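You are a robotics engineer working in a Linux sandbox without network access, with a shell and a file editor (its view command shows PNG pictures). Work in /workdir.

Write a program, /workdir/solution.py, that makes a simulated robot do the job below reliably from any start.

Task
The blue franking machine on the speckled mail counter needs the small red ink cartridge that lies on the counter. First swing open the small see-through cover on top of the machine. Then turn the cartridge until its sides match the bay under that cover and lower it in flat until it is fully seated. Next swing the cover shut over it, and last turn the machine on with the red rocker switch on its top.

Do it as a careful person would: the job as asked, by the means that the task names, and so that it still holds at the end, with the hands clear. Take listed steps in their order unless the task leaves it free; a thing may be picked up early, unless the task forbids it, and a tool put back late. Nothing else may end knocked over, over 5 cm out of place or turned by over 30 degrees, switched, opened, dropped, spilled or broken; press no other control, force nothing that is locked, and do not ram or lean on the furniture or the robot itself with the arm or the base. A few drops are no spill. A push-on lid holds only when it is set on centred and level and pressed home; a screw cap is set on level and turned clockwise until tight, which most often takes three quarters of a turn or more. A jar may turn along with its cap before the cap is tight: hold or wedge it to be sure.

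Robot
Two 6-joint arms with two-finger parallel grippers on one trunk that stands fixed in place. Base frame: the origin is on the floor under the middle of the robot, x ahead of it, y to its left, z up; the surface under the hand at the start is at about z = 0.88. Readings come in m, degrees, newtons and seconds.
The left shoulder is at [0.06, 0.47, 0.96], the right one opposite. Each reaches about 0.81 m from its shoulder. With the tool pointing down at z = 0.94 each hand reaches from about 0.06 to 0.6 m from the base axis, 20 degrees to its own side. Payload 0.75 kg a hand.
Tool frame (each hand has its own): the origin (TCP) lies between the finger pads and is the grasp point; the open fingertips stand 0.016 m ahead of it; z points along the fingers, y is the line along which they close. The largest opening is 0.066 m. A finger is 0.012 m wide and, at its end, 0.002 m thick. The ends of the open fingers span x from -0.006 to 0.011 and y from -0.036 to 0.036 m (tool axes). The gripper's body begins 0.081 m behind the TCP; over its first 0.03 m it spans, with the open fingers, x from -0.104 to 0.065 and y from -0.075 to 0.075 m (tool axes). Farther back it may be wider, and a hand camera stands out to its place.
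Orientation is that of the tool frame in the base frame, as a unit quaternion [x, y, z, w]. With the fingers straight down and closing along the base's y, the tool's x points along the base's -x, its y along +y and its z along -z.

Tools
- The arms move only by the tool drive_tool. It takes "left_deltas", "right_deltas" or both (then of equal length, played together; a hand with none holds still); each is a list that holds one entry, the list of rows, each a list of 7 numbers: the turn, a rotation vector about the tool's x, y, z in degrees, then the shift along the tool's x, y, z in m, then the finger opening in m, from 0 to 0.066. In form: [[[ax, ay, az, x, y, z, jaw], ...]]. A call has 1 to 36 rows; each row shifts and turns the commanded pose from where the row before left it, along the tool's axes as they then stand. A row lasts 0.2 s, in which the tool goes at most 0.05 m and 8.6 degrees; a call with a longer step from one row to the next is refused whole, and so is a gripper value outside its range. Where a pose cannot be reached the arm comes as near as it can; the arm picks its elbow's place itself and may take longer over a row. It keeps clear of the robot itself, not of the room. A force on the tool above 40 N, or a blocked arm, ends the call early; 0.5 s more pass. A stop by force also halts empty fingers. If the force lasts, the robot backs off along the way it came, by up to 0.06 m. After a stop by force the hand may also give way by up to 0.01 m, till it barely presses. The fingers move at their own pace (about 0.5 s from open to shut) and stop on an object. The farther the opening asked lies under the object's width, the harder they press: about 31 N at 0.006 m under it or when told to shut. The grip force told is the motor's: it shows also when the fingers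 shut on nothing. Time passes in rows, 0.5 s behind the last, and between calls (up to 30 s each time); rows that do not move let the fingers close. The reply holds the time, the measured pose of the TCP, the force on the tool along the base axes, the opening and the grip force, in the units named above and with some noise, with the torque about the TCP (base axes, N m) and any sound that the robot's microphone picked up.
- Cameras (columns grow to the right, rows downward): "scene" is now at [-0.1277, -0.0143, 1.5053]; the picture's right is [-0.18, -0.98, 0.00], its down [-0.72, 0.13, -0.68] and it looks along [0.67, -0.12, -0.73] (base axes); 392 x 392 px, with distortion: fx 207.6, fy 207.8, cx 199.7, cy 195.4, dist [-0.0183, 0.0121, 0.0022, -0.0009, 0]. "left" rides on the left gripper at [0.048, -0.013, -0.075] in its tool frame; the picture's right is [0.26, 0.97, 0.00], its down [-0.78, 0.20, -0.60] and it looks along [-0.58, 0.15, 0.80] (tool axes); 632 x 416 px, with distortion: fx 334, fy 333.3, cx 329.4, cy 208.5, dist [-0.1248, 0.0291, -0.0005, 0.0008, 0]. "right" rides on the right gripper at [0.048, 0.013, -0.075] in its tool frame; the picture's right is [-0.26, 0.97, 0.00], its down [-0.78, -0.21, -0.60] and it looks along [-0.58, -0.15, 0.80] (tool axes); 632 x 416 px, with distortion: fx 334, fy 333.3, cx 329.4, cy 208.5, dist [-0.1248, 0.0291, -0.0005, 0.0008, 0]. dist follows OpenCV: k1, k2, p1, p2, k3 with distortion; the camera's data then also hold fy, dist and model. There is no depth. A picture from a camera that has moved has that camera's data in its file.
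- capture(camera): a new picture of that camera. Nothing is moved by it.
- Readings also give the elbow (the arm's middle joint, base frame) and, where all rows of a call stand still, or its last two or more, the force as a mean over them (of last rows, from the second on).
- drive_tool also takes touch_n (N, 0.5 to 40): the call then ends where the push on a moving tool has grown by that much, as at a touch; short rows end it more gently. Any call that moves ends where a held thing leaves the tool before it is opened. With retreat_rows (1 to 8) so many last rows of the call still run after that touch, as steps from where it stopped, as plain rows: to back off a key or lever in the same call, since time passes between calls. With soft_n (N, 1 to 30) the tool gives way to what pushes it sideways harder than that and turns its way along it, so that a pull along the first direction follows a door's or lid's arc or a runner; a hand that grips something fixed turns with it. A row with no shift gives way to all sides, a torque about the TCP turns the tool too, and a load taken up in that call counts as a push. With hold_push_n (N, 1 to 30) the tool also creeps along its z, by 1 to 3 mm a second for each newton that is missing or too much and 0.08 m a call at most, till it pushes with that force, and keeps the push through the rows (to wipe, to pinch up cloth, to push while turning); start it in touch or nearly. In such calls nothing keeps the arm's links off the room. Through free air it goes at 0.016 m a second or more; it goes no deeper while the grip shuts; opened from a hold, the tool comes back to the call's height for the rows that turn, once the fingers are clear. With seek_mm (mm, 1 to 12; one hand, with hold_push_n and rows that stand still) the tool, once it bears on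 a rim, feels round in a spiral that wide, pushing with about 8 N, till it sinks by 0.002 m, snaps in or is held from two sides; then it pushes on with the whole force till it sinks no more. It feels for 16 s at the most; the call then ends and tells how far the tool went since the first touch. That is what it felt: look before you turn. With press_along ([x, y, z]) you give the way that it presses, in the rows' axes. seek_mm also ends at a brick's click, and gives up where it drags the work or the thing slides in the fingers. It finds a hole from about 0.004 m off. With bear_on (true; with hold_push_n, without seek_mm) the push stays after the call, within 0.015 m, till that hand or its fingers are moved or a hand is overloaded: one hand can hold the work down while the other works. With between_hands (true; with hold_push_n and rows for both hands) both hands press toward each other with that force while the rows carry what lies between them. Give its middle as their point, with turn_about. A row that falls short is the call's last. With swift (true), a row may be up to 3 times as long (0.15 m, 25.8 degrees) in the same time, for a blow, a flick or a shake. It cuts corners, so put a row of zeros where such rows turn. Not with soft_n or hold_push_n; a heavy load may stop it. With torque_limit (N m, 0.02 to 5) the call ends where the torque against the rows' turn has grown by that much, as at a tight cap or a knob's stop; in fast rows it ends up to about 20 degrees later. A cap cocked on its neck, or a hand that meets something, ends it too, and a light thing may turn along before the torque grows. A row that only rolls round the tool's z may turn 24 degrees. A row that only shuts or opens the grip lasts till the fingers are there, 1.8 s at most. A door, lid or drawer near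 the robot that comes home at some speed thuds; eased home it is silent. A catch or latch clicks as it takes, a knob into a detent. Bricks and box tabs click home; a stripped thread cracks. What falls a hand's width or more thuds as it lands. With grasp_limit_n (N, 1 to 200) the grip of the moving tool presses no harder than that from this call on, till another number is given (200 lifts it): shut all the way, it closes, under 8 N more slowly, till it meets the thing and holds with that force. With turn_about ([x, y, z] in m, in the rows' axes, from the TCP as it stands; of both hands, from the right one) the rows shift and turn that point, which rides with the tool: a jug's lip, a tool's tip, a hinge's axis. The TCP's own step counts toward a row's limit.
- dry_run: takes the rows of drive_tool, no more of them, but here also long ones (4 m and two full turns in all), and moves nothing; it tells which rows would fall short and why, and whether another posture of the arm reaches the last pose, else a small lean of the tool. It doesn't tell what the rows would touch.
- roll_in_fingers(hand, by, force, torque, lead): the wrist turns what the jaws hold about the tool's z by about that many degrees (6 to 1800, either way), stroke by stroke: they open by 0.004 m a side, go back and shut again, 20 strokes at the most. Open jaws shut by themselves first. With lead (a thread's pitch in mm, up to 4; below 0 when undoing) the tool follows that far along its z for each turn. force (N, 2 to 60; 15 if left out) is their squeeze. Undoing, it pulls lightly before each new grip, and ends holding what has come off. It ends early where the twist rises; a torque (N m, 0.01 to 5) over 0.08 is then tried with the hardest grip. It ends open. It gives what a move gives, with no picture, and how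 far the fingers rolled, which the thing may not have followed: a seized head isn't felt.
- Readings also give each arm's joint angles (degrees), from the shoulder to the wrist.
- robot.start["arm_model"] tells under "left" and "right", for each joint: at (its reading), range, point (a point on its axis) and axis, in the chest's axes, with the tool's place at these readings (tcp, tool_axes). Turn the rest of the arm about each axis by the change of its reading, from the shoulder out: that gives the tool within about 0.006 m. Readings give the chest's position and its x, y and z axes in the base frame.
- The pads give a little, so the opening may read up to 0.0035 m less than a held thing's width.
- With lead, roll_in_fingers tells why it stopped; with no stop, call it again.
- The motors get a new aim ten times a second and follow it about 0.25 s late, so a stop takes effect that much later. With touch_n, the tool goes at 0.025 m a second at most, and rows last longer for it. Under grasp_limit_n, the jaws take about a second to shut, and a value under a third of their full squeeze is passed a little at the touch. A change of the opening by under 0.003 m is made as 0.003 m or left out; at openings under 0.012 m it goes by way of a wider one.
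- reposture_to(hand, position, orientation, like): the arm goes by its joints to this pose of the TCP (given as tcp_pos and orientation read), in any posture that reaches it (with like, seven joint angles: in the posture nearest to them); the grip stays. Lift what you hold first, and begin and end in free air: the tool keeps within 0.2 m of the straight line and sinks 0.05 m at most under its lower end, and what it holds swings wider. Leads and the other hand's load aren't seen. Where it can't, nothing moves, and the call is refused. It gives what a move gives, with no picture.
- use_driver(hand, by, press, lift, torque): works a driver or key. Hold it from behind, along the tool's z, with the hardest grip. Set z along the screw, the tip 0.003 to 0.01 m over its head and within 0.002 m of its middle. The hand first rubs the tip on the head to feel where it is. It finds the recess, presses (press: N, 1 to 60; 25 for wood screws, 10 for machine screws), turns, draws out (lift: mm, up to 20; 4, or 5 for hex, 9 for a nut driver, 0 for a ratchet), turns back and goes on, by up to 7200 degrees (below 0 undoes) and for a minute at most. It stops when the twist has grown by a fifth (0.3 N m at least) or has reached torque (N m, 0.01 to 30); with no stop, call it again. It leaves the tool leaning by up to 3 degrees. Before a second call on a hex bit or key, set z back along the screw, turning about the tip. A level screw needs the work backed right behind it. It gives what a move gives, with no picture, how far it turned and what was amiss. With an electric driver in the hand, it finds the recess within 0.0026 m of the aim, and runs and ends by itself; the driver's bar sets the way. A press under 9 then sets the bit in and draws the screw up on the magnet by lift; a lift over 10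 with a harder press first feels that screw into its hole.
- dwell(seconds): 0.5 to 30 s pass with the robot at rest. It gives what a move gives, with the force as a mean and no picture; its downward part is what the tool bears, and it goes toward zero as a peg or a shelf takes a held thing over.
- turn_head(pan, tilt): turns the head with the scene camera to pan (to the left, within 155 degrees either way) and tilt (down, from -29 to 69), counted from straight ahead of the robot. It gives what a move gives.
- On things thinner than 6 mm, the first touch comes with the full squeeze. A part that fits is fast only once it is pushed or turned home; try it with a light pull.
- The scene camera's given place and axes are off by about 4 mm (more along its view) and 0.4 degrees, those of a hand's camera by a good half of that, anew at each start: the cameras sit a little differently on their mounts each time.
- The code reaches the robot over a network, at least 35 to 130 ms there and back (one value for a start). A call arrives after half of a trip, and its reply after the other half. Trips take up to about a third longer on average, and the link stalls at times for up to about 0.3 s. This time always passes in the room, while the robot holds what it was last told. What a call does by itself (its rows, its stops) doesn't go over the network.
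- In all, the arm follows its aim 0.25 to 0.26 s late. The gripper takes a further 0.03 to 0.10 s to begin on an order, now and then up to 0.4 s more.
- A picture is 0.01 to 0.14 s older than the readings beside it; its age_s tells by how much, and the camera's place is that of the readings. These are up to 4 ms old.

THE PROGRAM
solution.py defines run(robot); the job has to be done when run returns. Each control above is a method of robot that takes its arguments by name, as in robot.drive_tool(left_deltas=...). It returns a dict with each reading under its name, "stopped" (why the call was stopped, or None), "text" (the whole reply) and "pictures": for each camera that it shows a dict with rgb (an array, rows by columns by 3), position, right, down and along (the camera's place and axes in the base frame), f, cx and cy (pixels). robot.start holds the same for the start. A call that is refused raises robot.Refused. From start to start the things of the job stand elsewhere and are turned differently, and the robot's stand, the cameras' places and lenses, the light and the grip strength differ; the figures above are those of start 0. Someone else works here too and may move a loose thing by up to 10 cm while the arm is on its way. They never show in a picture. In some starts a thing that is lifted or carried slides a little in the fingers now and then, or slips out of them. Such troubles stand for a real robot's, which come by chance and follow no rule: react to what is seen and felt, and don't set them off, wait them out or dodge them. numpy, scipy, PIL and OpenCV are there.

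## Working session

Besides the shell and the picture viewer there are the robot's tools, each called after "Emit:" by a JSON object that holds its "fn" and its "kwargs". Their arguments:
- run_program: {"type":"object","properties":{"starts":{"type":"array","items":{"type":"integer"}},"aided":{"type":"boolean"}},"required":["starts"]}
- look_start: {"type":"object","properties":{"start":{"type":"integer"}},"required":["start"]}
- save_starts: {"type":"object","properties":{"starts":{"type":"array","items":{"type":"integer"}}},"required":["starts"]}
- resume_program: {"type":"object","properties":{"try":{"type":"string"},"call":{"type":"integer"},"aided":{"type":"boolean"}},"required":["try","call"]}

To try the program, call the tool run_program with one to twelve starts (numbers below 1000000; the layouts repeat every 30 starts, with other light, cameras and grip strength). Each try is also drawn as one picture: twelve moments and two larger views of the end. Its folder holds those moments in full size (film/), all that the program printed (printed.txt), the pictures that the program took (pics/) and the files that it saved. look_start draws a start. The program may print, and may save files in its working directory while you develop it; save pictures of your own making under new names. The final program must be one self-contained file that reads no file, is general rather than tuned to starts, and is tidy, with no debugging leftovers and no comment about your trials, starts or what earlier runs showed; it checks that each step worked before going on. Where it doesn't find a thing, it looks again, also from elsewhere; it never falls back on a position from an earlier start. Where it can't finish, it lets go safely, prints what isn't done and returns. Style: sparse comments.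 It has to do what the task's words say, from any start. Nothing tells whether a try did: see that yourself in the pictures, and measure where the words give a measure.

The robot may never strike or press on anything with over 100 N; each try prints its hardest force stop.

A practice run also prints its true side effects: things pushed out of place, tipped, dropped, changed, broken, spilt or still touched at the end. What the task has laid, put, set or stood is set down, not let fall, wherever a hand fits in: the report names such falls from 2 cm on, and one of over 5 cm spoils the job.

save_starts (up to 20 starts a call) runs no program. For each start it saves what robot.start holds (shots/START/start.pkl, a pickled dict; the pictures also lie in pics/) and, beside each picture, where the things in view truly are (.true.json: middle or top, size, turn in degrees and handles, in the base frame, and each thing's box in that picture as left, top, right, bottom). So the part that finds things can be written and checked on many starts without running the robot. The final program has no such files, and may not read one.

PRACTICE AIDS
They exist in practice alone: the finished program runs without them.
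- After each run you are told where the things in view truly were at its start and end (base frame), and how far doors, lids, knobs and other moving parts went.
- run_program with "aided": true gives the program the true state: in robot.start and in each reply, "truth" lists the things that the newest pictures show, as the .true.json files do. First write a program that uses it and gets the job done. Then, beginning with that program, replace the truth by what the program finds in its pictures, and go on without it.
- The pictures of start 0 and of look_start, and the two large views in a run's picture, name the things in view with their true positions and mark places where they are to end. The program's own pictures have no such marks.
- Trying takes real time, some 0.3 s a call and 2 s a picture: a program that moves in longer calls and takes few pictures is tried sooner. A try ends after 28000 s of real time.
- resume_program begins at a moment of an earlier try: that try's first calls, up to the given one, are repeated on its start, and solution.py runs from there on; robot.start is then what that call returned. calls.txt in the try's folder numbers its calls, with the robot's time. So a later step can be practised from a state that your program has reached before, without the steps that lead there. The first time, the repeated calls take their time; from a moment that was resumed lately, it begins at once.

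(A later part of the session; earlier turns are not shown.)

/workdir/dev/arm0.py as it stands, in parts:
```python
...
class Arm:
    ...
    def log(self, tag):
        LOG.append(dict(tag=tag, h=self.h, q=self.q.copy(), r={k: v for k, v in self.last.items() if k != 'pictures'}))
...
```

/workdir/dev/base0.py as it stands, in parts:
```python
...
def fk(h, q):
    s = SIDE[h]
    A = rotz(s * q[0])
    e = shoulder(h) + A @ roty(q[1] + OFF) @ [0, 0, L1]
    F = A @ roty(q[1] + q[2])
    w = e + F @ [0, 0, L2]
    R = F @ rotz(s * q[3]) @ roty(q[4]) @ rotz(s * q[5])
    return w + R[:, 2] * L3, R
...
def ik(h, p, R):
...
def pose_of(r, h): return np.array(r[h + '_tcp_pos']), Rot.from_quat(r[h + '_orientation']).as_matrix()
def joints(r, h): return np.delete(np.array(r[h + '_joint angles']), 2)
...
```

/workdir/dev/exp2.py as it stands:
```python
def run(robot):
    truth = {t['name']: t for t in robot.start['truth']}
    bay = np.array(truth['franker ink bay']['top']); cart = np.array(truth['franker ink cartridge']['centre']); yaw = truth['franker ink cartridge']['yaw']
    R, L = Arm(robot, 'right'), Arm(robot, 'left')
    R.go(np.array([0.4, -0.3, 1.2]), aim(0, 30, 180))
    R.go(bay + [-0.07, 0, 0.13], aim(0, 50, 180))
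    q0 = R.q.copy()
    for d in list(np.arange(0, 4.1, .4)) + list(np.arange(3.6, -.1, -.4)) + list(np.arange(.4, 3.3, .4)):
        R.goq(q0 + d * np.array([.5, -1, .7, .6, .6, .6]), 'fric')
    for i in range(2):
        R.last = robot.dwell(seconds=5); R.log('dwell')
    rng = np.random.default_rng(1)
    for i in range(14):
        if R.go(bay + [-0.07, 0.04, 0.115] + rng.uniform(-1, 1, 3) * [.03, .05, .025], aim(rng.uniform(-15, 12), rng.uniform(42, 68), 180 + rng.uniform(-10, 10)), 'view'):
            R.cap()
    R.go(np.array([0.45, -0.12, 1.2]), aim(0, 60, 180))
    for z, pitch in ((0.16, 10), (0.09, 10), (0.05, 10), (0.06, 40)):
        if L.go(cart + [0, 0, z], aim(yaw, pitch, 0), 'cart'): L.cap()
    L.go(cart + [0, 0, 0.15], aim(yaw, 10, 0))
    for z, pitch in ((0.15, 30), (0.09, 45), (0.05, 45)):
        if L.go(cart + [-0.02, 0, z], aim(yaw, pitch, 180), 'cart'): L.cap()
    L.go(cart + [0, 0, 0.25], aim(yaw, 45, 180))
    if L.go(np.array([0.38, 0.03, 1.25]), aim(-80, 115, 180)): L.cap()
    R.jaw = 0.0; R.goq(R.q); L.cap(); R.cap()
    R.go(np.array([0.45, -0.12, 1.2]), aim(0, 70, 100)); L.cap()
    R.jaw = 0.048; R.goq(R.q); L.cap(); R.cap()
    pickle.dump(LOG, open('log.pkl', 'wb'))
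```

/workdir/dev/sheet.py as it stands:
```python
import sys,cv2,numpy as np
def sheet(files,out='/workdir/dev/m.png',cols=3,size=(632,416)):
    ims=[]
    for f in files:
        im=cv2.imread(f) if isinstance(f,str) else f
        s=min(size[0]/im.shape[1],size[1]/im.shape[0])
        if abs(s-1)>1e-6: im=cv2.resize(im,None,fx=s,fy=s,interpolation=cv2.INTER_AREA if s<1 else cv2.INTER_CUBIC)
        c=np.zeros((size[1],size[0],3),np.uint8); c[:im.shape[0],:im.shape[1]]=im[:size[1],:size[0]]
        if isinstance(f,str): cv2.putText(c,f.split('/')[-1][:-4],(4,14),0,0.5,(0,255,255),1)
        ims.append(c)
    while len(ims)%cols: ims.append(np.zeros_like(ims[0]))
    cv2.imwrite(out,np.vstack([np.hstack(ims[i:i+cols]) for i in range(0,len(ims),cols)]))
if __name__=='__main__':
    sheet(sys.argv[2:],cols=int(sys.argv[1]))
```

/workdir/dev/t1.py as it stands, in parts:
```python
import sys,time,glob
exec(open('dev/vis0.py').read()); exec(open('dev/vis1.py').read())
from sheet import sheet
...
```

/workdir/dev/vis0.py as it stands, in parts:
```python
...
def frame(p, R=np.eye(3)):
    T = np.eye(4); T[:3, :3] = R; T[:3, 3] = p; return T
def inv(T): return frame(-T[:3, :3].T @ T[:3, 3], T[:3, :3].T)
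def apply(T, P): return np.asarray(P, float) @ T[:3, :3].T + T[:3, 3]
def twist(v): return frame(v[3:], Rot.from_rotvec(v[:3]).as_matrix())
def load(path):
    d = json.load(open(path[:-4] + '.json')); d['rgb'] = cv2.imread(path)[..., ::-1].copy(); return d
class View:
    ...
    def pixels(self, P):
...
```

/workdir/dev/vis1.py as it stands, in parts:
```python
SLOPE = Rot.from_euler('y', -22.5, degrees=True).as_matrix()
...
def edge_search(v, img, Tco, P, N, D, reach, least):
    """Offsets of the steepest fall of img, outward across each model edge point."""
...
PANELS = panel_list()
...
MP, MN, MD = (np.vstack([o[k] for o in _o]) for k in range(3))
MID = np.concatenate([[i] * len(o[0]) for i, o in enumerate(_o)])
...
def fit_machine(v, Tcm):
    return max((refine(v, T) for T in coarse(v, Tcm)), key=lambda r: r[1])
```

```bash
cd /workdir; sed -i 's/aim(0, 70, 100)/aim(0, 70, 260)/' dev/exp2.py; cat dev/base0.py dev/arm0.py dev/exp2.py > solution.py
```

```text
(no output)
```

Emit:
{"fn": "run_program", "kwargs": {"starts": [0], "aided": true}}

```text
start 0: the program ran to its end; ended at 92 s after 91 calls; force stops 0; side effects: none; picture: runs/005_start0/film.png
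truly, at the start (base frame, m): franker ink cover middle [0.602, -0.23, 1.058], turned to -0.0 degrees (shut 0.0, open 100.0); franker ink cartridge middle [0.385, 0.145, 0.896], turned -24.0 degrees; franker ink bay top [0.606, -0.23, 1.019], turned -90.0 degrees; tax notice middle [0.45, -0.5, 0.88], its own corners [[0.307, -0.397, 0.881], [0.315, -0.613, 0.881], [0.593, -0.603, 0.88], [0.586, -0.387, 0.88]], 100% lying open; franking machine refill key middle [0.494, -0.27, 0.991], slid to -0.0 (shut 0.0, open 0.002); franking machine priority key middle [0.494, -0.22, 0.991], slid to -0.0 (shut 0.0, open 0.002); franking machine large key middle [0.494, -0.175, 0.991], slid to -0.0 (shut 0.0, open 0.002); franking machine letter key middle [0.494, -0.13, 0.991], slid to -0.0 (shut 0.0, open 0.002); outgoing post tray middle [0.43, -0.81, 0.905], turned -90.0 degrees
truly, at the end (base frame, m): franker ink cover middle [0.602, -0.23, 1.058], turned to -0.0 degrees (shut 0.0, open 100.0); franker ink cartridge middle [0.392, 0.155, 0.896], turned -14.0 degrees; franking machine power switch middle [0.62, -0.1, 1.018], turned to -12.0 degrees (shut -12.0, open 12.0); franking machine letter key middle [0.494, -0.13, 0.991], slid to -0.0 (shut 0.0, open 0.002); franking machine large key middle [0.494, -0.175, 0.991], slid to -0.0 (shut 0.0, open 0.002); franking machine zero key middle [0.58, -0.152, 1.017], slid to -0.0 (shut 0.0, open 0.002); franking machine seven key middle [0.599, -0.132, 1.017], slid to -0.0 (shut 0.0, open 0.002); franking machine priority key middle [0.494, -0.22, 0.991], slid to -0.0 (shut 0.0, open 0.002); franking machine eight key middle [0.599, -0.152, 1.017], slid to -0.0 (shut 0.0, open 0.002); franking machine nine key middle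 [0.599, -0.172, 1.017], slid to -0.0 (shut 0.0, open 0.002); franking machine four key middle [0.618, -0.132, 1.017], slid to -0.0 (shut 0.0, open 0.002); franking machine five key middle [0.618, -0.152, 1.017], slid to -0.0 (shut 0.0, open 0.002); franking machine six key middle [0.618, -0.172, 1.017], slid to -0.0 (shut 0.0, open 0.002); franking machine one key middle [0.637, -0.132, 1.017], slid to -0.0 (shut 0.0, open 0.002); franking machine two key middle [0.637, -0.152, 1.017], slid to -0.0 (shut 0.0, open 0.002); franking machine refill key middle [0.494, -0.27, 0.991], slid to -0.0 (shut 0.0, open 0.002)
truly, parts that move: franker ink cover turns from 0 (shut) to 100 (open) degrees: -0 at the start, -0 to -0 on the way, -0 at the end; franking machine refill key slides from 0 (shut) to 2 (open) mm: -0 at the start, -0 to -0 on the way, -0 at the end; franking machine priority key slides from 0 (shut) to 2 (open) mm: -0 at the start, -0 to -0 on the way, -0 at the end; franking machine large key slides from 0 (shut) to 2 (open) mm: -0 at the start, -0 to -0 on the way, -0 at the end; franking machine letter key slides from 0 (shut) to 2 (open) mm: -0 at the start, -0 to -0 on the way, -0 at the end; second mail drawer slides from 0 (shut) to 390 (open) mm: 0 at the start, 0 to 0 on the way, 0 at the end; franking machine power switch turns from -12 (shut) to 12 (open) degrees: -12 at the start, -12 to -12 on the way, -12 at the end; franking machine zero key slides from 0 (shut) to 2 (open) mm: -0 at the start, -0 to -0 on the way, -0 at the end
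```

```bash
cd /workdir; cat runs/005_start0/printed.txt; python3 - <<'E'
import sys; sys.path.insert(0,'/workdir/dev')
from base0 import *
from sheet import sheet
np.set_printoptions(precision=2,suppress=True,linewidth=200)
L=pickle.load(open('runs/005_start0/log.pkl','rb'))
def jac(h,q):
    p,R=fk(h,q); J=[]
    for i in range(6):
        d=np.zeros(6); d[i]=.01; p2,R2=fk(h,q+d); J.append(np.r_[p2-p,Rot.from_matrix(R2@R.T).as_rotvec()]/np.radians(.01))
    return np.array(J).T
k=0
for l in L:
    if l['tag'] in('fric','dwell','view','cart'):
        h=l['h']; r=l['r']; qm=min(ik(h,*pose_of(r,h)),key=lambda q:abs(q-l['q']).sum())
        tau=jac(h,qm).T@np.r_[r[h+'_wrist_force'],r[h+'_torque']]
        k+=1
        if l['tag']!='fric' or k%2: print(l['tag'],'%.1f'%l['q'][1],qm-l['q'],tau,(pose_of(r,h)[0]-fk(h,l['q'])[0])*1e3)
caps=[l for l in L if l['tag']=='cap']
print([[ (t['centre'],t['yaw']) for t in l['truth'] if 'cartr' in t['name']] for l in caps[-14:]])
sheet([l['pic']['rgb'][...,::-1].copy() for l in caps[-13:] if l['h']=='left'][:12])
E
```

```text
fric 8.5 [-0.07  0.52  0.62  0.21  0.42  0.17] [-1.63  1.28  4.8   0.58  3.46  0.03] [ -0.2  -0.9 -10.4]
fric 7.7 [-0.26  1.38 -0.1   0.1   0.31 -0.47] [-0.87  1.18  1.59 -0.03  0.63 -0.05] [  4.18   0.06 -12.62]
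fric 6.9 [-0.1   2.11  0.   -0.21  0.06 -0.1 ] [ 1.41  0.25 -4.05 -0.47 -3.45 -0.07] [  5.97   2.68 -18.9 ]
fric 6.1 [-0.18  2.23  0.01 -0.01 -0.16 -0.18] [ 1.07  0.47 -4.15 -0.59 -3.55 -0.09] [  6.69   3.27 -19.81]
fric 5.3 [-0.15  2.29 -0.01  0.02 -0.13 -0.33] [ 1.35 -0.33 -4.54 -0.47 -3.57 -0.04] [  6.63   3.73 -20.07]
fric 4.5 [-0.2   1.87  0.32  0.3  -0.41 -0.43] [ 1.56  0.37 -3.96 -0.31 -3.41 -0.04] [  5.39   3.55 -18.48]
fric 5.3 [0.11 1.09 0.83 0.43 0.21 0.12] [0.11 1.32 1.6  0.44 0.87 0.08] [  0.13   2.53 -16.67]
fric 6.1 [0.22 0.26 0.77 0.16 0.32 0.45] [-1.35  1.48  4.81  0.73  2.91  0.08] [-2.11  0.97 -8.71]
fric 6.9 [0.21 0.09 0.95 0.32 0.29 0.34] [-1.08  1.04  4.67  0.63  3.25  0.04] [-2.93  0.78 -8.8 ]
fric 7.7 [0.23 0.5  0.29 0.37 0.57 0.24] [-0.9   1.52  4.77  0.85  2.84  0.08] [-1.52  1.96 -8.32]
fric 8.5 [ 0.01  0.49  0.29  0.61  0.48 -0.47] [-0.85  0.83  4.51  0.53  3.29 -0.04] [-0.8  0.8 -8.5]
fric 7.7 [-0.24  1.36 -0.03  0.16 -0.15 -0.43] [-0.26 -0.49 -0.89 -0.37 -0.62 -0.08] [  4.58   1.36 -12.12]
fric 6.9 [-0.21  2.23  0.15  0.23 -0.42 -0.36] [ 1.39  0.19 -4.08 -0.29 -3.44  0.02] [  6.67   3.88 -20.9 ]
fric 6.1 [-0.13  2.21  0.27 -0.24 -0.37  0.18] [ 1.11  0.55 -3.57 -0.49 -3.05 -0.1 ] [  6.69   3.37 -20.71]
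fric 5.3 [ 0.08  2.32  0.   -0.22 -0.19  0.12] [ 1.44  0.2  -4.36 -0.37 -3.64  0.01] [  6.13   5.33 -19.97]
dwell 5.3 [ 0.12  2.13  0.24 -0.25 -0.21  0.18] [ 0.7   0.53 -2.93 -0.32 -2.57 -0.  ] [  5.23   4.93 -19.87]
dwell 5.3 [ 0.13  1.99  0.33 -0.24 -0.16  0.16] [ 0.72  0.53 -2.29 -0.16 -2.07 -0.02] [  4.63   4.53 -19.37]
view 16.2 [-0.14  0.39  0.69  0.05  0.32  0.42] [-1.46  0.92  4.71  0.44  3.49  0.03] [-0.01 -2.15 -9.71]
view 18.6 [-0.12 -0.03  0.79  0.75 -0.26 -0.73] [-2.34 -0.88  2.13  0.41  2.26  0.08] [-0.96 -0.22 -6.78]
view 19.1 [-0.11  0.34  0.61 -0.2   0.01  0.26] [-2.06  1.4   5.03  0.47  3.74 -0.02] [ 0.82 -1.44 -7.06]
view 9.1 [ 0.2   2.26 -0.15  0.7   0.34 -0.47] [ 2.34  0.68 -4.07 -0.44 -3.38  0.06] [  2.89   6.67 -21.12]
view 27.9 [ 0.21 -0.05  1.82 -0.35 -0.39  0.71] [-2.07  1.92  4.97  0.44  4.3  -0.02] [ -1.5    0.42 -10.36]
view 4.1 [-0.05  2.2  -0.24  0.72  0.5  -0.26] [ 1.22  0.63 -4.11 -0.37 -2.65  0.09] [  4.64   3.31 -20.47]
view 13.5 [-0.2  -0.1   1.45  0.83 -0.75 -0.29] [-2.93  0.09  3.91  0.89  3.11  0.05] [ -1.28  -0.56 -10.37]
view 9.9 [ 0.11  2.35  0.78 -0.03  0.41  0.32] [ 0.3   4.09  2.64  0.66  0.44 -0.05] [  3.52   3.39 -28.39]
view 14.2 [ 0.1   0.23  1.07 -0.43 -0.23  0.43] [-2.01  1.07  4.97  0.29  3.61 -0.  ] [-0.28 -0.26 -8.86]
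view -1.7 [ 0.3   2.69 -1.12  0.91  0.88 -0.31] [ 2.1   0.72 -3.53 -0.26 -2.29  0.06] [  6.22   7.14 -17.96]
view -0.2 [ 0.18  0.99  0.02  0.23 -0.08  0.22] [-0.4  -0.9  -1.11 -0.16 -0.38  0.11] [ 1.46  3.79 -9.19]
view 11.5 [ 0.04  0.61  0.47 -0.47 -0.15  0.33] [-1.48  1.6   4.82  0.19  3.18 -0.03] [ 1.69  0.37 -8.35]
view 20.0 [-0.23  0.38  0.66  0.59  0.05 -0.29] [-2.76 -0.36  2.88  0.5   2.89  0.06] [ 0.42 -1.17 -9.68]
view 22.8 [-0.14  0.44  0.83  0.37  0.2   0.32] [-3.27  0.2   4.12  0.87  3.84  0.13] [  0.29  -1.15 -11.32]
cart 13.4 [-0.16 -0.24  1.33  0.33  0.39 -0.12] [-0.68  2.39  6.61 -0.09  4.35 -0.05] [-4.1  4.5 -6. ]
cart 14.3 [ 0.11  0.38 -0.55  0.09  0.55  0.21] [-0.32 -2.66 -2.61 -0.12 -0.47 -0.01] [-0.4 -1.3 -0.3]
cart 16.1 [ 0.16  0.66 -0.73  0.1   0.47  0.24] [-0.03 -2.95 -2.84 -0.08 -0.54 -0.02] [ 0.2 -2.4 -1.5]
cart 4.0 [ 0.05  2.26 -0.54  0.45  0.67 -0.24] [ 0.49  0.25 -4.93 -0.5  -2.26  0.07] [  0.4  -0.2 -15.7]
cart -0.3 [-0.12  1.98 -0.19 -0.01  0.46  0.62] [ 0.21 -0.24 -5.38 -0.41 -3.18  0.1 ] [  2.1  -0.8 -14.7]
cart -1.5 [ 0.08  2.06 -0.52  0.49  0.72 -0.05] [ 0.89  0.67 -4.23 -0.52 -2.08  0.04] [  0.9  -0.8 -13.6]
cart 2.5 [ 0.18 -0.57 -0.08  1.06  0.79 -0.79] [ 0.12 -2.35 -2.89 -0.39 -0.28  0.08] [-1.2  1.4  3.3]
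[[([0.385, 0.145, 0.896], -24.0)], [([0.385, 0.145, 0.896], -24.0)], [([0.385, 0.145, 0.896], -24.0)], [([0.385, 0.145, 0.896], -24.0)], [([0.392, 0.155, 0.896], -14.0)], [([0.392, 0.155, 0.896], -14.0)], [([0.392, 0.155, 0.896], -14.0)], [([0.392, 0.155, 0.896], -14.0)], [([0.392, 0.155, 0.896], -14.0)], [([0.392, 0.155, 0.896], -14.0)], [([0.392, 0.155, 0.896], -14.0)], [([0.392, 0.155, 0.896], -14.0)], [([0.392, 0.155, 0.896], -14.0)], [([0.392, 0.155, 0.896], -14.0)]]
```

View /workdir/dev/m.png

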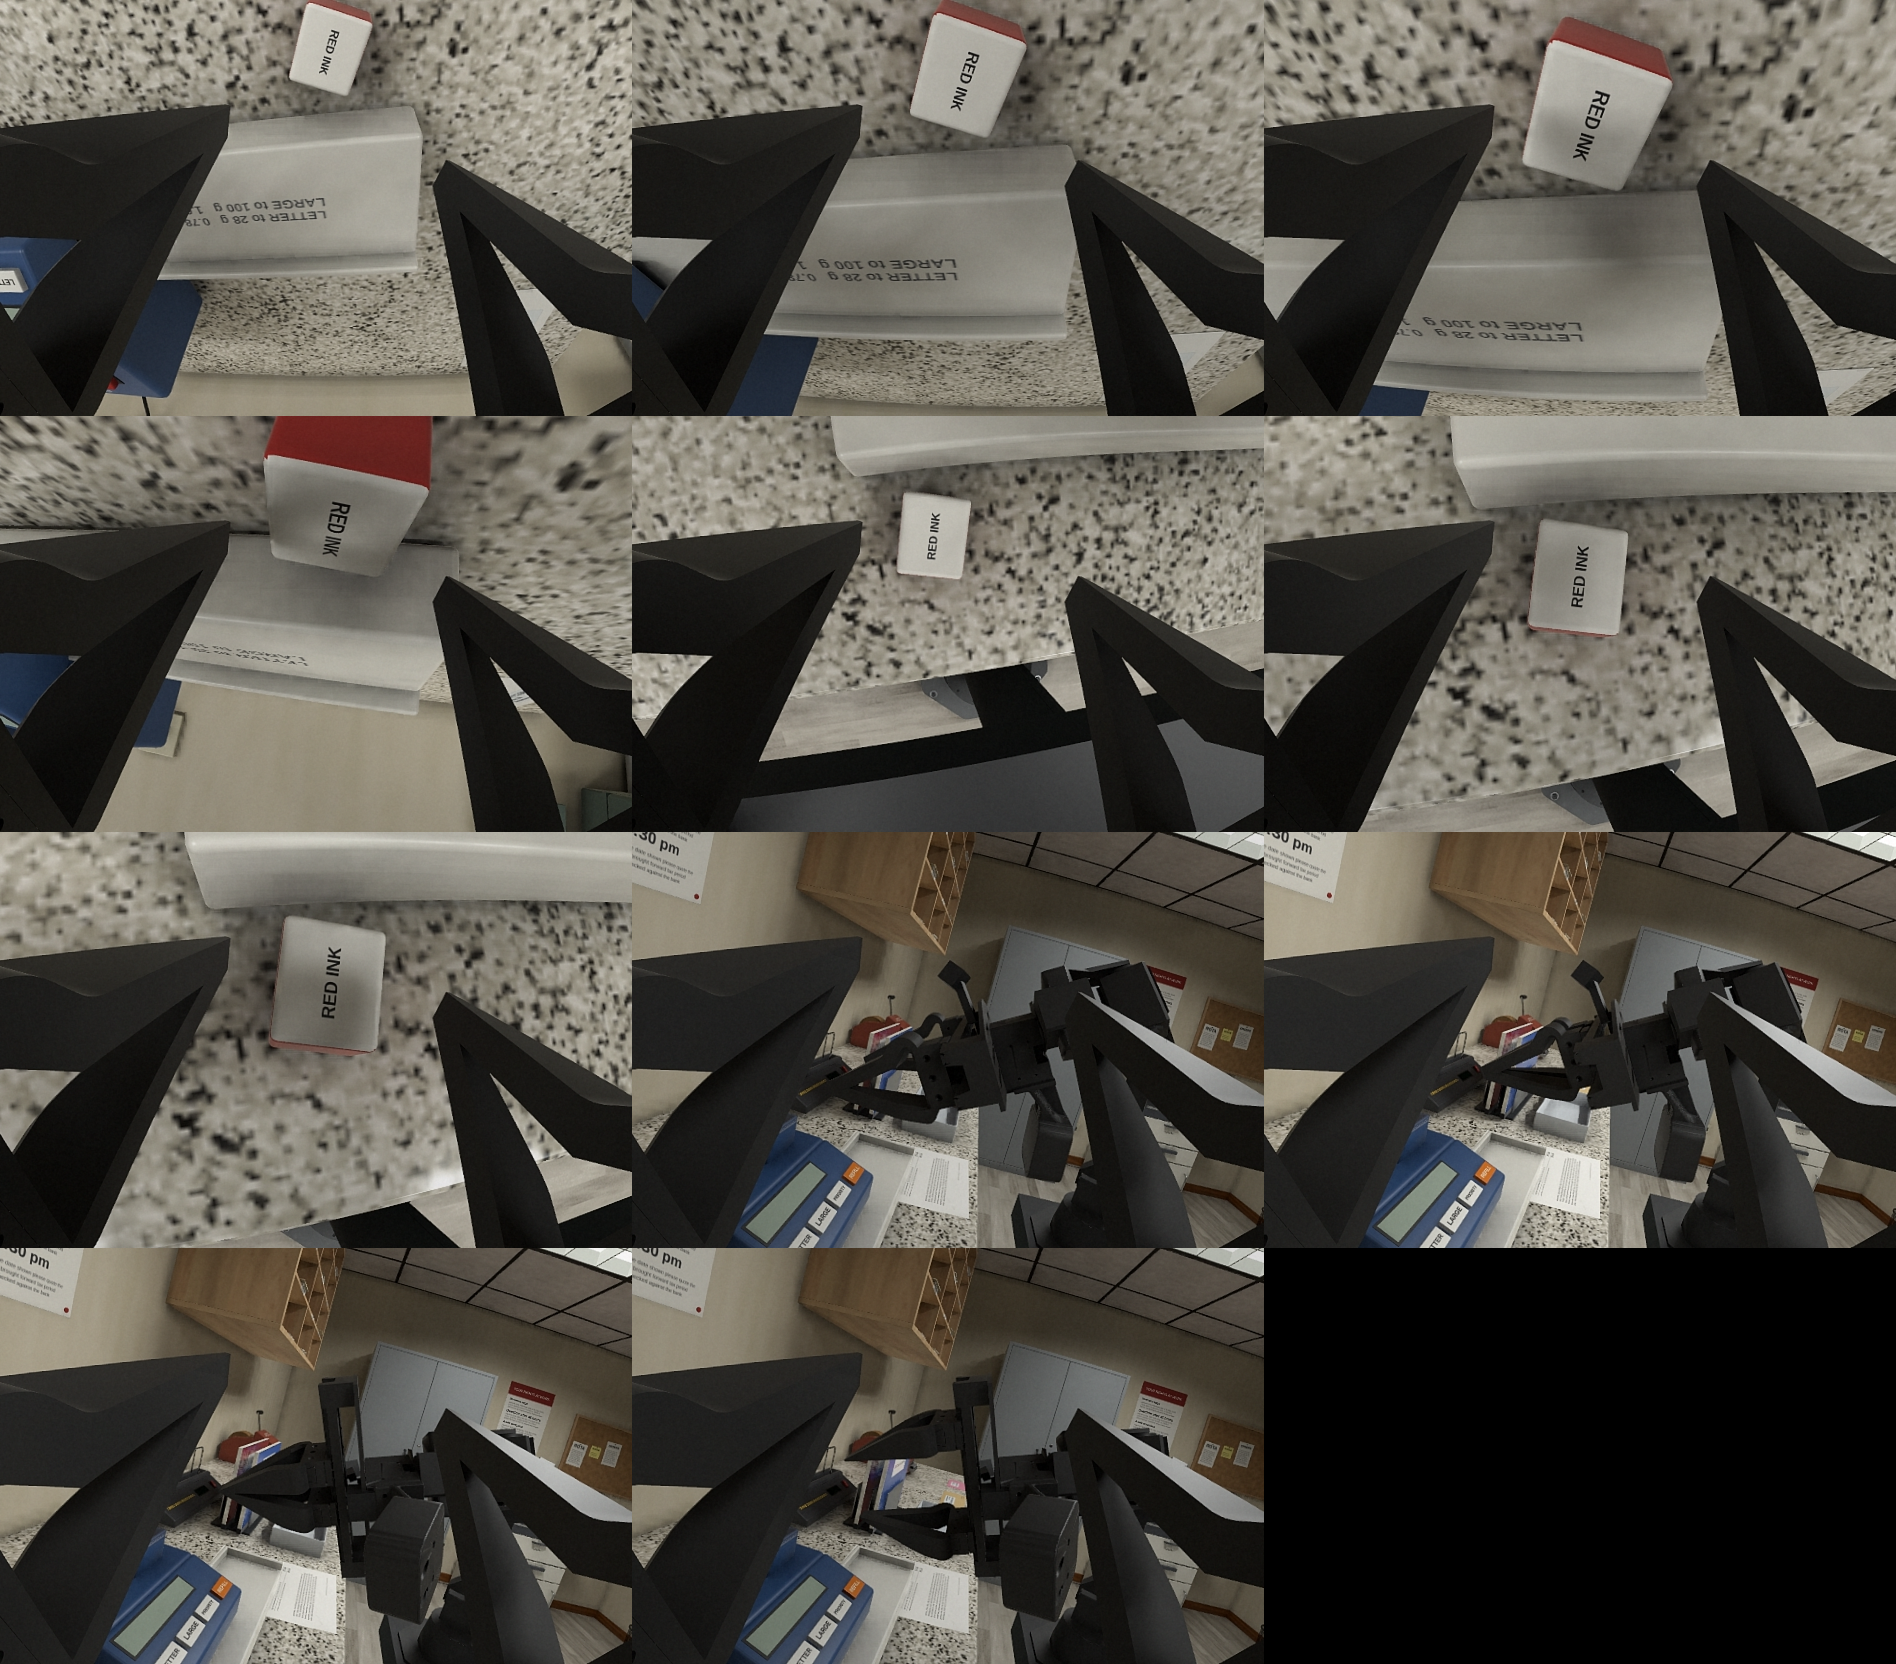

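```bash
cd /workdir; python3 - <<'E'
import sys; sys.path.insert(0,'/workdir/dev')
from base0 import *
np.set_printoptions(precision=2,suppress=True,linewidth=200)
L=pickle.load(open('runs/005_start0/log.pkl','rb'))
for l in L:
    if l['tag'] in('fric','dwell'):
        h=l['h']; r=l['r']; qm=min(ik(h,*pose_of(r,h)),key=lambda q:abs(q-l['q']).sum())
        print(l['tag'],'%.1f'%l['q'][1],joints(r,h)-l['q'],qm-joints(r,h),(pose_of(r,h)[0]-fk(h,joints(r,h))[0])*1e3,r[h+'_wrist_force'])
E
```

```text
fric 8.5 [-0.01  0.66  0.51  0.22  0.46  0.09] [-0.06 -0.14  0.1  -0.01 -0.04  0.08] [-0.17 -0.81  0.57] [-11.8, -9.0, -6.9]
fric 8.1 [-0.21  1.06  0.23 -0.02 -0.08 -0.15] [-0.02 -0.02 -0.05  0.02  0.14  0.02] [-0.16 -0.46  0.33] [5.1, 3.8, 6.1]
fric 7.7 [-0.21  1.46 -0.05  0.04  0.08 -0.39] [-0.05 -0.07 -0.05  0.06  0.23 -0.08] [-0.35 -0.94  0.53] [-1.4, -2.8, -3.7]
fric 7.3 [-0.11  1.86  0.17 -0.2  -0.06  0.07] [ 0.06 -0.07 -0.01 -0.06  0.14  0.06] [-0.54 -0.08  0.55] [10.9, 7.9, 6.0]
fric 6.9 [-0.11  2.26 -0.11 -0.14  0.1  -0.17] [ 0.01 -0.15  0.11 -0.07 -0.04  0.07] [-0.41 -0.34  0.73] [13.6, 9.7, 4.6]
fric 6.5 [-0.21  2.46 -0.09  0.22 -0.04 -0.21] [-0.01 -0.08  0.13 -0.11  0.05  0.16] [-0.3  -0.71 -0.11] [10.1, 6.7, 0.0]
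fric 6.1 [-0.21  2.36 -0.17 -0.02 -0.08 -0.25] [ 0.03 -0.12  0.18  0.01 -0.08  0.07] [-0.6   0.02 -0.04] [14.8, 9.8, 4.6]
fric 5.7 [-0.11  2.26  0.05  0.24 -0.12 -0.19] [ 0.02 -0.02 -0.03 -0.18  0.08  0.21] [ 0.04 -0.4   0.49] [14.1, 10.3, 3.8]
fric 5.3 [-0.11  2.36 -0.03 -0.   -0.16 -0.43] [-0.04 -0.07  0.02  0.02  0.04  0.1 ] [-0.13 -0.5   0.4 ] [13.4, 9.7, 5.8]
fric 4.9 [-0.21  2.16  0.09  0.36 -0.1  -0.47] [-0.08 -0.1   0.15  0.08 -0.07 -0.05] [-0.13 -0.67 -0.22] [10.5, 7.1, 0.8]
fric 4.5 [-0.11  1.96  0.21  0.12 -0.34 -0.31] [-0.09 -0.08  0.1   0.19 -0.07 -0.12] [-0.16 -0.4  -0.16] [12.8, 10.1, 4.5]
fric 4.9 [-0.01  1.56  0.49  0.46 -0.1  -0.07] [-0.06 -0.09  0.13  0.09 -0.09 -0.06] [-0.14 -0.42 -0.11] [7.8, 8.1, 3.5]
fric 5.3 [0.09 1.16 0.77 0.3  0.14 0.17] [ 0.03 -0.07  0.05  0.13  0.08 -0.05] [-0.67  0.1  -0.12] [-2.0, -0.4, -2.7]
fric 5.7 [0.29 0.76 0.95 0.14 0.28 0.41] [ 0.01  0.03 -0.13  0.04  0.16  0.02] [-0.08 -0.04  0.36] [-6.0, -3.9, -5.6]
fric 6.1 [0.19 0.36 0.63 0.18 0.32 0.45] [ 0.03 -0.1   0.13 -0.01  0.01 -0.  ] [-0.58 -0.14 -0.06] [-10.8, -9.1, -8.5]
fric 6.5 [ 0.29  0.16  0.61  0.22 -0.14  0.39] [-0.02 -0.02  0.06 -0.14  0.07  0.16] [ 0.03 -0.7  -0.15] [-4.3, -1.8, 0.1]
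fric 6.9 [0.19 0.16 0.79 0.26 0.3  0.33] [ 0.02 -0.07  0.16  0.06 -0.01  0.01] [-0.58  0.02 -0.64] [-12.2, -8.5, -7.1]
fric 7.3 [0.29 0.16 0.87 0.1  0.14 0.47] [-0.06 -0.08  0.09  0.1  -0.   -0.07] [-0.22 -0.55 -0.06] [-12.5, -8.7, -6.2]
fric 7.7 [0.29 0.56 0.25 0.34 0.58 0.21] [-0.05 -0.05  0.03  0.04 -0.    0.03] [ 0.   -0.49  0.19] [-11.6, -8.3, -8.4]
fric 8.1 [0.29 0.46 0.33 0.18 0.32 0.35] [-0.06  0.01 -0.02  0.09  0.15  0.03] [-0.07 -0.67 -0.39] [-9.5, -7.6, -4.7]
fric 8.5 [ 0.09  0.56  0.31  0.42  0.46 -0.41] [-0.08 -0.07 -0.02  0.19  0.02 -0.06] [-0.13 -0.39  0.41] [-13.0, -8.0, -6.4]
fric 8.1 [-0.11  1.06  0.03  0.18  0.02 -0.35] [-0.04 -0.05 -0.03  0.06  0.07  0.04] [-0.1  -0.48  0.46] [6.4, 4.6, 5.8]
fric 7.7 [-0.21  1.46 -0.25  0.14 -0.02 -0.49] [-0.03 -0.1   0.22  0.02 -0.13  0.06] [-0.28 -0.32 -0.46] [2.1, 0.2, 1.1]
fric 7.3 [-0.31  1.86 -0.13  0.4  -0.26 -0.53] [ 0.03 -0.04  0.07  0.07  0.09  0.  ] [-0.55 -0.02 -0.36] [11.1, 7.8, 4.9]
fric 6.9 [-0.21  2.26  0.09  0.16 -0.4  -0.37] [-0.   -0.02  0.05  0.07 -0.01  0.01] [-0.21  0.06 -0.24] [13.6, 9.6, 4.6]
fric 6.5 [-0.11  2.26  0.21 -0.08 -0.34  0.19] [-0.03 -0.   -0.1   0.11  0.1  -0.07] [-0.04 -0.13  0.35] [14.0, 9.0, 3.9]
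fric 6.1 [-0.11  2.26  0.23 -0.32 -0.38  0.25] [-0.02 -0.05  0.03  0.08  0.01 -0.07] [-0.22 -0.16  0.06] [12.9, 9.0, 4.0]
fric 5.7 [-0.11  2.36 -0.05  0.04 -0.12  0.11] [-0.06 -0.06  0.17  0.02 -0.09 -0.07] [-0.05 -0.5  -0.54] [10.0, 7.3, 0.3]
fric 5.3 [ 0.09  2.36 -0.13 -0.2  -0.16  0.07] [-0.   -0.04  0.13 -0.01 -0.03  0.05] [-0.21 -0.21 -0.53] [14.1, 10.4, 5.1]
dwell 5.3 [ 0.09  2.26  0.07 -0.3  -0.06  0.07] [ 0.03 -0.13  0.16  0.05 -0.15  0.11] [-0.54  0.28  0.14] [10.9, 7.2, 3.1]
dwell 5.3 [ 0.19  2.06  0.17 -0.3  -0.06  0.07] [-0.06 -0.07  0.15  0.06 -0.1   0.09] [-0.07 -0.41 -0.42] [8.7, 6.0, 2.4]
```

```bash
cd /workdir; cat > dev/t2.py <<'E'
import sys,time,glob,pickle
exec(open('dev/base0.py').read());exec(open('dev/vis0.py').read()); exec(open('dev/vis1.py').read())
np.set_printoptions(precision=1,suppress=True,linewidth=200)
Twm=frame([.6055,-.23,1.019])
L=pickle.load(open('runs/005_start0/log.pkl','rb'))
caps=[l for l in L if l['tag']=='cap' and l['h']=='right'][:14]
obs=[]
for l in caps:
    v=View(l['pic'])
    T,n,(uv,nn,ok,hid,e)=fit_machine(v,inv(v.T)@Twm)
    uv,nn,ok,m=edge_search(v,cv2.GaussianBlur(v.rgb[...,0],(0,0),.7),T,MP,MN,MD,3,20)
    obs.append((v,T,uv,nn,ok&hid))
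def model(p):
    out = [(frame([.0125+i*(.019+p[0]), y, .001]), .0075+p[1], .0075+p[2]) for i in (1,0,-1) for y in (.098, .078, .058)]
    out += [(frame([.0125-2*(.019+p[0]), .078, .001]), .0075+p[1], .0075+p[2])]
    out += [(frame([-.1128+p[12], y, -.024], SLOPE), .010+p[3], .019+p[4]) for y in (.1, .055, .01)]
    out += [(frame([-.1128+p[12], -.04, -.024], SLOPE), .010+p[5], .019+p[6])]
    out += [(frame([-.0746+p[7], .055+p[8], -.0136+p[9]], SLOPE), .0127+p[10], .0632+p[11])]
    return out
def pts(p):
    out=[]
    for i,((T,hx,hy),(T0,hx0,hy0)) in enumerate(zip(model(p),PANELS)):
        q=apply(inv(T0),MP[MID==i])*[hx/hx0,hy/hy0,1]; out.append(apply(T,q))
    return np.vstack(out)
def res(x):
    P=pts(x[:13]); return np.concatenate([np.sum((v.pixels(apply(twist(x[13+6*i:19+6*i])@T,P[ok]))-uv[ok])*n[ok],1) for i,(v,T,uv,n,ok) in enumerate(obs)])
r=least_squares(res,np.zeros(13+6*len(obs)),loss='cauchy',f_scale=.4,x_scale='jac',max_nfev=30)
print(np.round(r.x[:13]*1e3,2).tolist(),np.median(abs(r.fun)))
for i,l in enumerate(caps):
    v,T=obs[i][:2]; T=twist(r.x[13+6*i:19+6*i])@T
    b=frame(*pose_of(l['r'],'right')); Ttc=inv(b)@v.T
    Tn=frame([0.048, 0.013, -0.075],Rot.from_matrix(np.array([[-0.2588, 0.9659, 0.00],[-0.777, -0.208, -0.595],[-0.575, -0.154, 0.804]]).T).as_matrix())
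    b=v.T@inv(Tn); a=Twm@inv(T)@inv(Tn)
    qa,qb=[min(ik('right',t[:3,3],t[:3,:3]),key=lambda q:abs(q-l['q']).sum()) for t in (a,b)]
    print(np.round(qb),'dp',(a[:3,3]-b[:3,3])*1e3,'rot',Rot.from_matrix(a[:3,:3]@b[:3,:3].T).as_rotvec(degrees=True),'dq',qa-qb, 'mount',Ttc[:3,3]*1e3, Rot.from_matrix(Tn[:3,:3].T@Ttc[:3,:3]).as_rotvec(degrees=True))
E
python3 dev/t2.py
python3 - <<'E'
exec(open('dev/vis0.py').read())
import pickle
from dev.sheet import sheet
ims=[]
for s in (1,21):
    d=pickle.load(open(f'shots/{s}/start.pkl','rb')); v=View(d['pictures']['scene'])
    b=[t for t in json.load(open(f'shots/{s}/pics/000_scene.true.json'))['things'] if 'bay' in t['name']][0]['top']
    im=cv2.resize(v.rgb[130:310,20:320,::-1].astype(np.uint8),None,fx=3,fy=3,interpolation=cv2.INTER_CUBIC)
    def line(P,c):
        for p in v.pixels(apply(inv(v.T),np.linspace(*P,30))): cv2.circle(im,tuple(((p-[20,130])*3+1.5).astype(int).tolist()),1,c,-1)
    line([[b[0]-.33,b[1]-.4,.88],[b[0]-.33,b[1]+.7,.88]],(0,0,255))
    line([[b[0]-.17,b[1]-.25,.88],[b[0]-.17,b[1]+.43,.88]],(0,0,255))
    line([[b[0]-.17,b[1]-.25,.925],[b[0]-.17,b[1]+.43,.925]],(0,255,0))
    line([[b[0]-.055,b[1]-.25,.94],[b[0]-.055,b[1]+.43,.94]],(255,0,0))
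    line([[.15,-.4,.833],[.15,.4,.833]],(0,255,255))
    ims.append(im)
L=pickle.load(open('runs/005_start0/log.pkl','rb'))
caps=[l for l in L if l['tag']=='cap' and l['h']=='left']
g=lambda im:(255*(cv2.resize(im[...,::-1],None,fx=3,fy=3,interpolation=cv2.INTER_CUBIC)/255.)**0.55).astype(np.uint8)
ims+=[g(caps[-3]['pic']['rgb'][115:295,180:480]),g(caps[-1]['pic']['rgb'][140:320,190:490])]
sheet(ims,cols=2,size=(900,540))
E
```

```text
[0.05, -10.52, 0.08, 0.65, 0.04, 0.56, -0.16, -9.89, -0.04, 1.72, -0.54, -0.53, -9.47] 0.059012120214458154
[  42.   17.   72.  -31.   52. -139.] dp [-6.7 -3.1  2.7] rot [-3.2  0.3  0.1] dq [ 0.9 -0.3 -0.4 -1.4  3.1 -1.3] mount [ 47.9  13.1 -74.4] [-0.2  0.2 -0.1]
[  44.   19.   71.  -56.   63. -108.] dp [-7.8 -2.4  6.2] rot [-2.7  0.1 -0.6] dq [ 1.  -0.5 -0.1 -1.2  2.7 -1.4] mount [ 48.1  13.4 -74.5] [-0.   0.2 -0. ]
[  44.   19.   64.  -34.   67. -130.] dp [-6.8 -3.7  4.3] rot [-3.   0.4 -0.2] dq [ 0.9 -0.2 -0.6 -1.6  3.  -1.2] mount [ 47.9  12.7 -74.9] [-0.2  0.2 -0.2]
[  43.   11.   78.  -45.   61. -109.] dp [-6.8 -3.3  5.3] rot [-3.   0.4 -0.2] dq [ 0.9 -0.3 -0.5 -1.   3.  -1.8] mount [ 48.   13.3 -74.6] [-0.   0.2 -0. ]
[  42.   28.   49.  -35.   74. -121.] dp [-8.6 -4.2  4.1] rot [-2.7  0.4 -0.2] dq [ 0.9 -0.7  0.4 -1.7  2.4 -0.9] mount [ 48.2  12.8 -74.3] [-0.2  0.1 -0.1]
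[  36.    6.   87.  -39.   42. -123.] dp [-6.4 -2.9  2.4] rot [-3.1  0.5 -0. ] dq [ 0.9 -0.5 -0.2 -1.   2.9 -1.6] mount [ 47.6  13.2 -74.4] [-0.1  0.2 -0.1]
[ 49.  14.  78. -55.  66. -98.] dp [-6.9 -3.4  7.5] rot [-2.9  0.1 -0.3] dq [ 0.9 -0.5 -0.4 -0.9  2.8 -2.1] mount [ 47.4  12.2 -74.8] [0.  0.2 0.1]
[  39.   12.   77.  -41.   55. -122.] dp [-7.3 -3.2  3.4] rot [-3.   0.4 -0.2] dq [ 0.9 -0.5 -0.  -1.4  2.8 -1.2] mount [ 48.4  13.5 -74.3] [-0.3  0.1 -0.1]
[  44.   14.   68.  -30.   62. -131.] dp [-6.2 -4.2  3.4] rot [-3.2  0.3 -0. ] dq [ 0.8 -0.2 -0.6 -1.6  3.1 -1.4] mount [ 47.7  12.8 -74.4] [-0.3  0.2 -0.1]
[  37.    1.   96.  -50.   35. -123.] dp [-5.3 -2.3  3.2] rot [-3.2  0.5 -0.3] dq [ 0.9 -0.4 -0.7  0.1  3.3 -2.7] mount [ 47.2  13.6 -74.8] [-0.   0.1 -0.3]
[  37.    1.   96.  -53.   37. -122.] dp [-5.7 -2.1  4. ] rot [-3.2  0.2 -0.3] dq [ 1.  -0.5 -0.5 -0.4  3.1 -2.4] mount [ 47.8  13.4 -74.5] [-0.2  0.2 -0.2]
[  40.   12.   70.  -24.   59. -147.] dp [-7.  -3.9  1.9] rot [-3.2  0.3  0.1] dq [ 1.  -0.4 -0.2 -1.9  2.9 -0.9] mount [ 48.1  12.9 -74.5] [-0.3  0.  -0.1]
[  43.   20.   67.  -53.   65. -103.] dp [-8.1 -2.8  5.9] rot [-2.7  0.3 -0.5] dq [ 0.9 -0.6  0.  -1.3  2.7 -1.5] mount [ 48.2  13.3 -74.4] [-0.2  0.1 -0.1]
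[  47.   23.   64.  -55.   62. -118.] dp [-7.9 -2.4  6.1] rot [-2.8 -0.  -0.7] dq [ 1.  -0.4 -0.2 -1.4  2.8 -1.5] mount [ 47.9  13.1 -74.5] [-0.1  0.1 -0.1]
```

View /workdir/dev/m.png

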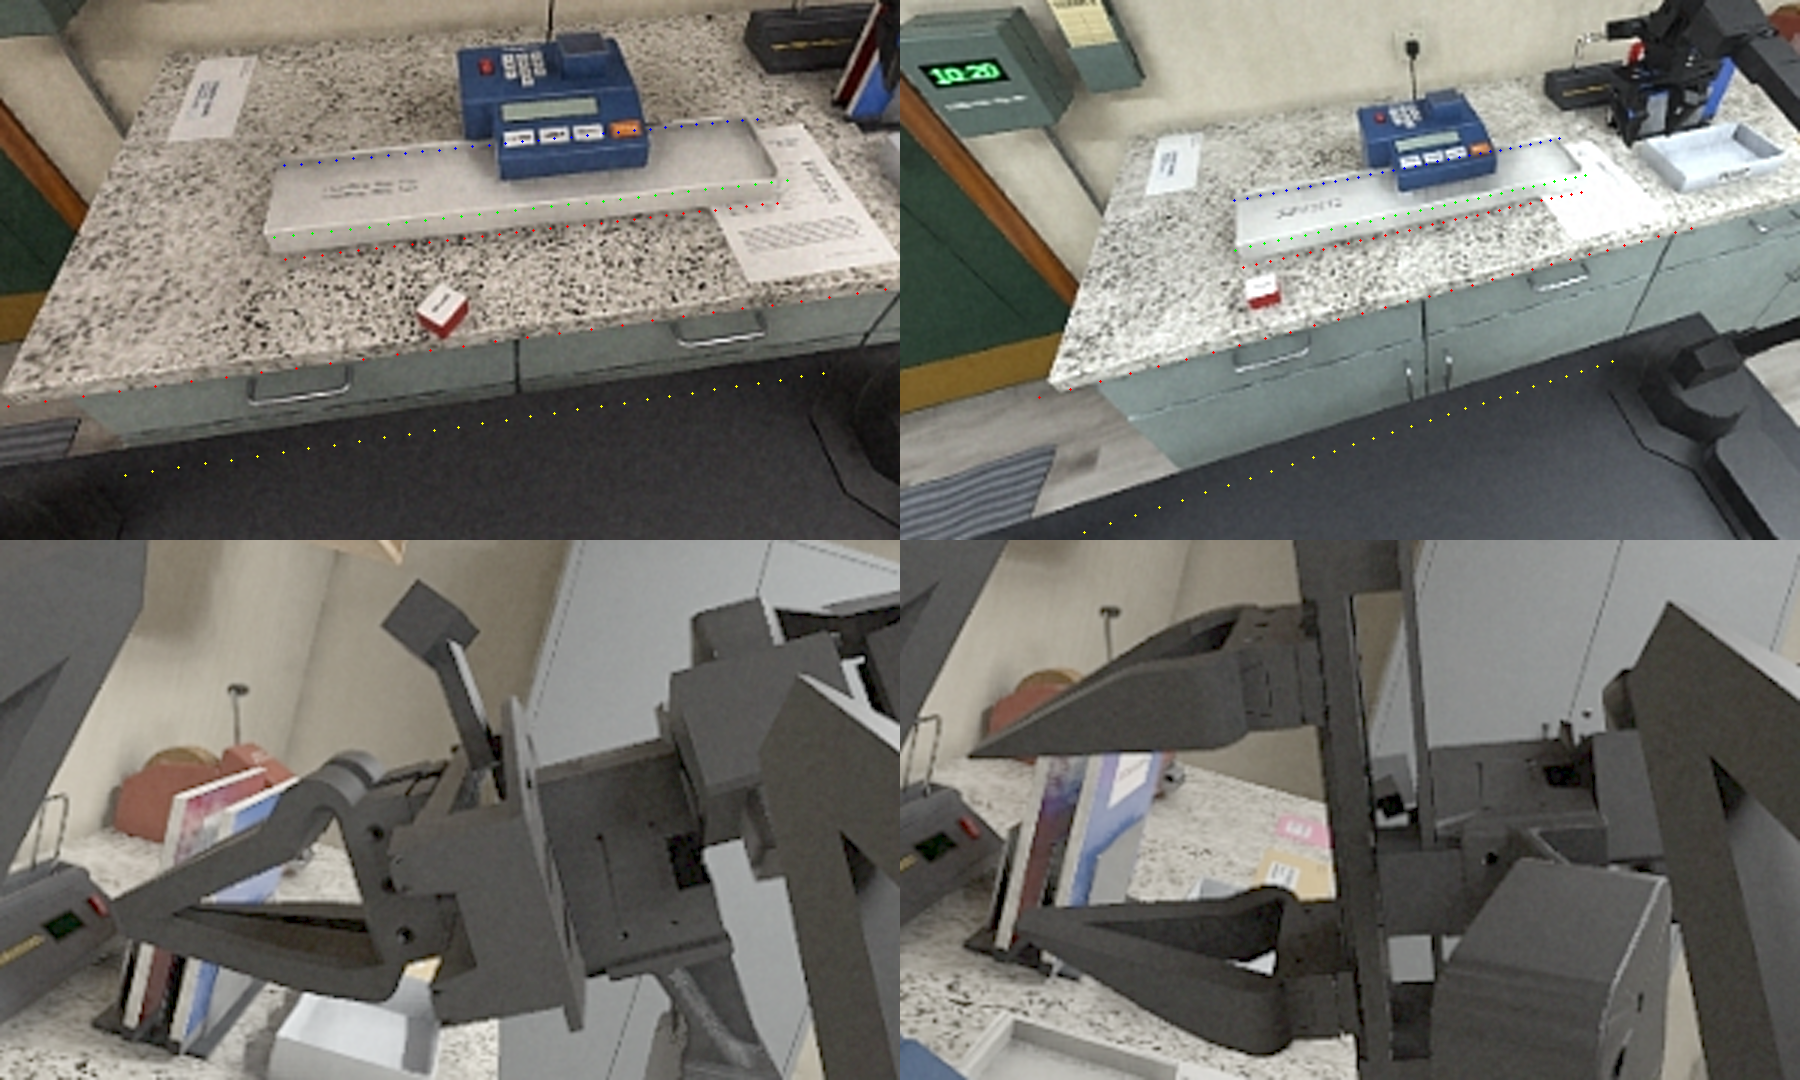

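```bash
cd /workdir; sed -i 's/\.0075+p\[1\]/.0075+p[2]/g; s/\.010+p\[3\]/.010+p[4]/; s/\.010+p\[5\]/.010+p[4]/' dev/t2.py; python3 dev/t2.py | head -5; python3 - <<'E'
exec(open('dev/base0.py').read());exec(open('dev/vis0.py').read())
np.set_printoptions(precision=4,suppress=True,linewidth=200)
M={}
for h in ('left','right'):
    Ts=[];acc=[]
    for s in range(30):
        d=pickle.load(open(f'shots/{s}/start.pkl','rb')); v=View(d['pictures'][h])
        Ts.append(inv(frame(*pose_of(d,h)))@v.T); acc.append(v.rgb)
    Ts=np.array(Ts); R=Rot.from_matrix(Ts[:,:3,:3]).mean()
    print(h,Ts[:,:3,3].mean(0),Ts[:,:3,3].std(0),R.as_matrix().T.round(4).tolist(),R.as_euler('ZYZ',degrees=True),R.as_euler('YXZ',degrees=True))
    M[h]=(frame(Ts[:,:3,3].mean(0),R.as_matrix()),np.mean(acc,0),acc)
im=M['right'][1]
big=cv2.resize((255*(im[90:250,170:530]/255)**.5).astype(np.uint8),None,fx=5,fy=5,interpolation=cv2.INTER_CUBIC)
for x in range(180,530,10):
    cv2.line(big,((x-170)*5+2,0),((x-170)*5+2,8),(0,255,255),1); cv2.putText(big,str(x),((x-170)*5-10,20),0,0.4,(0,255,255),1)
for y in range(100,250,10):
    cv2.line(big,(0,(y-90)*5+2),(8,(y-90)*5+2),(0,255,255),1); cv2.putText(big,str(y),(10,(y-90)*5+5),0,0.4,(0,255,255),1)
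strip=np.vstack([np.hstack([a[95:155,405:465] for a in M['right'][2]]),np.hstack([a[145:205,195:255] for a in M['right'][2]]),np.hstack([a[85:145,195:255] for a in M['left'][2]]),np.hstack([a[140:200,415:475] for a in M['left'][2]])]).astype(np.uint8)
cv2.imwrite('dev/m.png',np.vstack([big,strip])[...,::-1])
E
```

```text
[0.05, -306046.27, 0.08, -96328.77, 0.04, -242674.15, -0.15, 0.63, -0.05, 1.89, -0.54, -0.53, 0.48] 0.06163214908481978
[  42.   17.   72.  -31.   52. -139.] dp [ 3.9 -3.1  2.9] rot [-3.2  0.3  0.1] dq [-0.   1.4 -3.1 -0.5  3.4 -2.9] mount [ 47.9  13.1 -74.4] [-0.2  0.2 -0.1]
[  44.   19.   71.  -56.   63. -108.] dp [ 2.8 -2.3  6.4] rot [-2.7  0.2 -0.6] dq [ 0.1  1.2 -2.8 -0.6  2.5 -2.9] mount [ 48.1  13.4 -74.5] [-0.   0.2 -0. ]
[  44.   19.   64.  -34.   67. -130.] dp [ 3.8 -3.7  4.5] rot [-3.   0.4 -0.2] dq [-0.   1.7 -3.5 -0.9  3.4 -2.7] mount [ 47.9  12.7 -74.9] [-0.2  0.2 -0.2]
[  43.   11.   78.  -45.   61. -109.] dp [ 3.8 -3.3  5.5] rot [-3.   0.5 -0.2] dq [-0.1  1.3 -2.9 -0.4  2.8 -3.1] mount [ 48.   13.3 -74.6] [-0.   0.2 -0. ]
left [ 0.0477 -0.0126 -0.0754] [0.0005 0.0006 0.0002] [[0.2562, 0.9666, 0.0001], [-0.776, 0.2057, -0.5963], [-0.5764, 0.1527, 0.8028]] [165.1641  36.6025 -90.0088] [-35.6773  -8.7819  77.9864]
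right [ 0.0477  0.0126 -0.075 ] [0.0007 0.0006 0.0002] [[-0.2559, 0.9667, 0.0002], [-0.7758, -0.2052, -0.5967], [-0.5768, -0.1529, 0.8024]] [-165.1551   36.6359  -90.0202] [-35.7092   8.794  101.9869]
```

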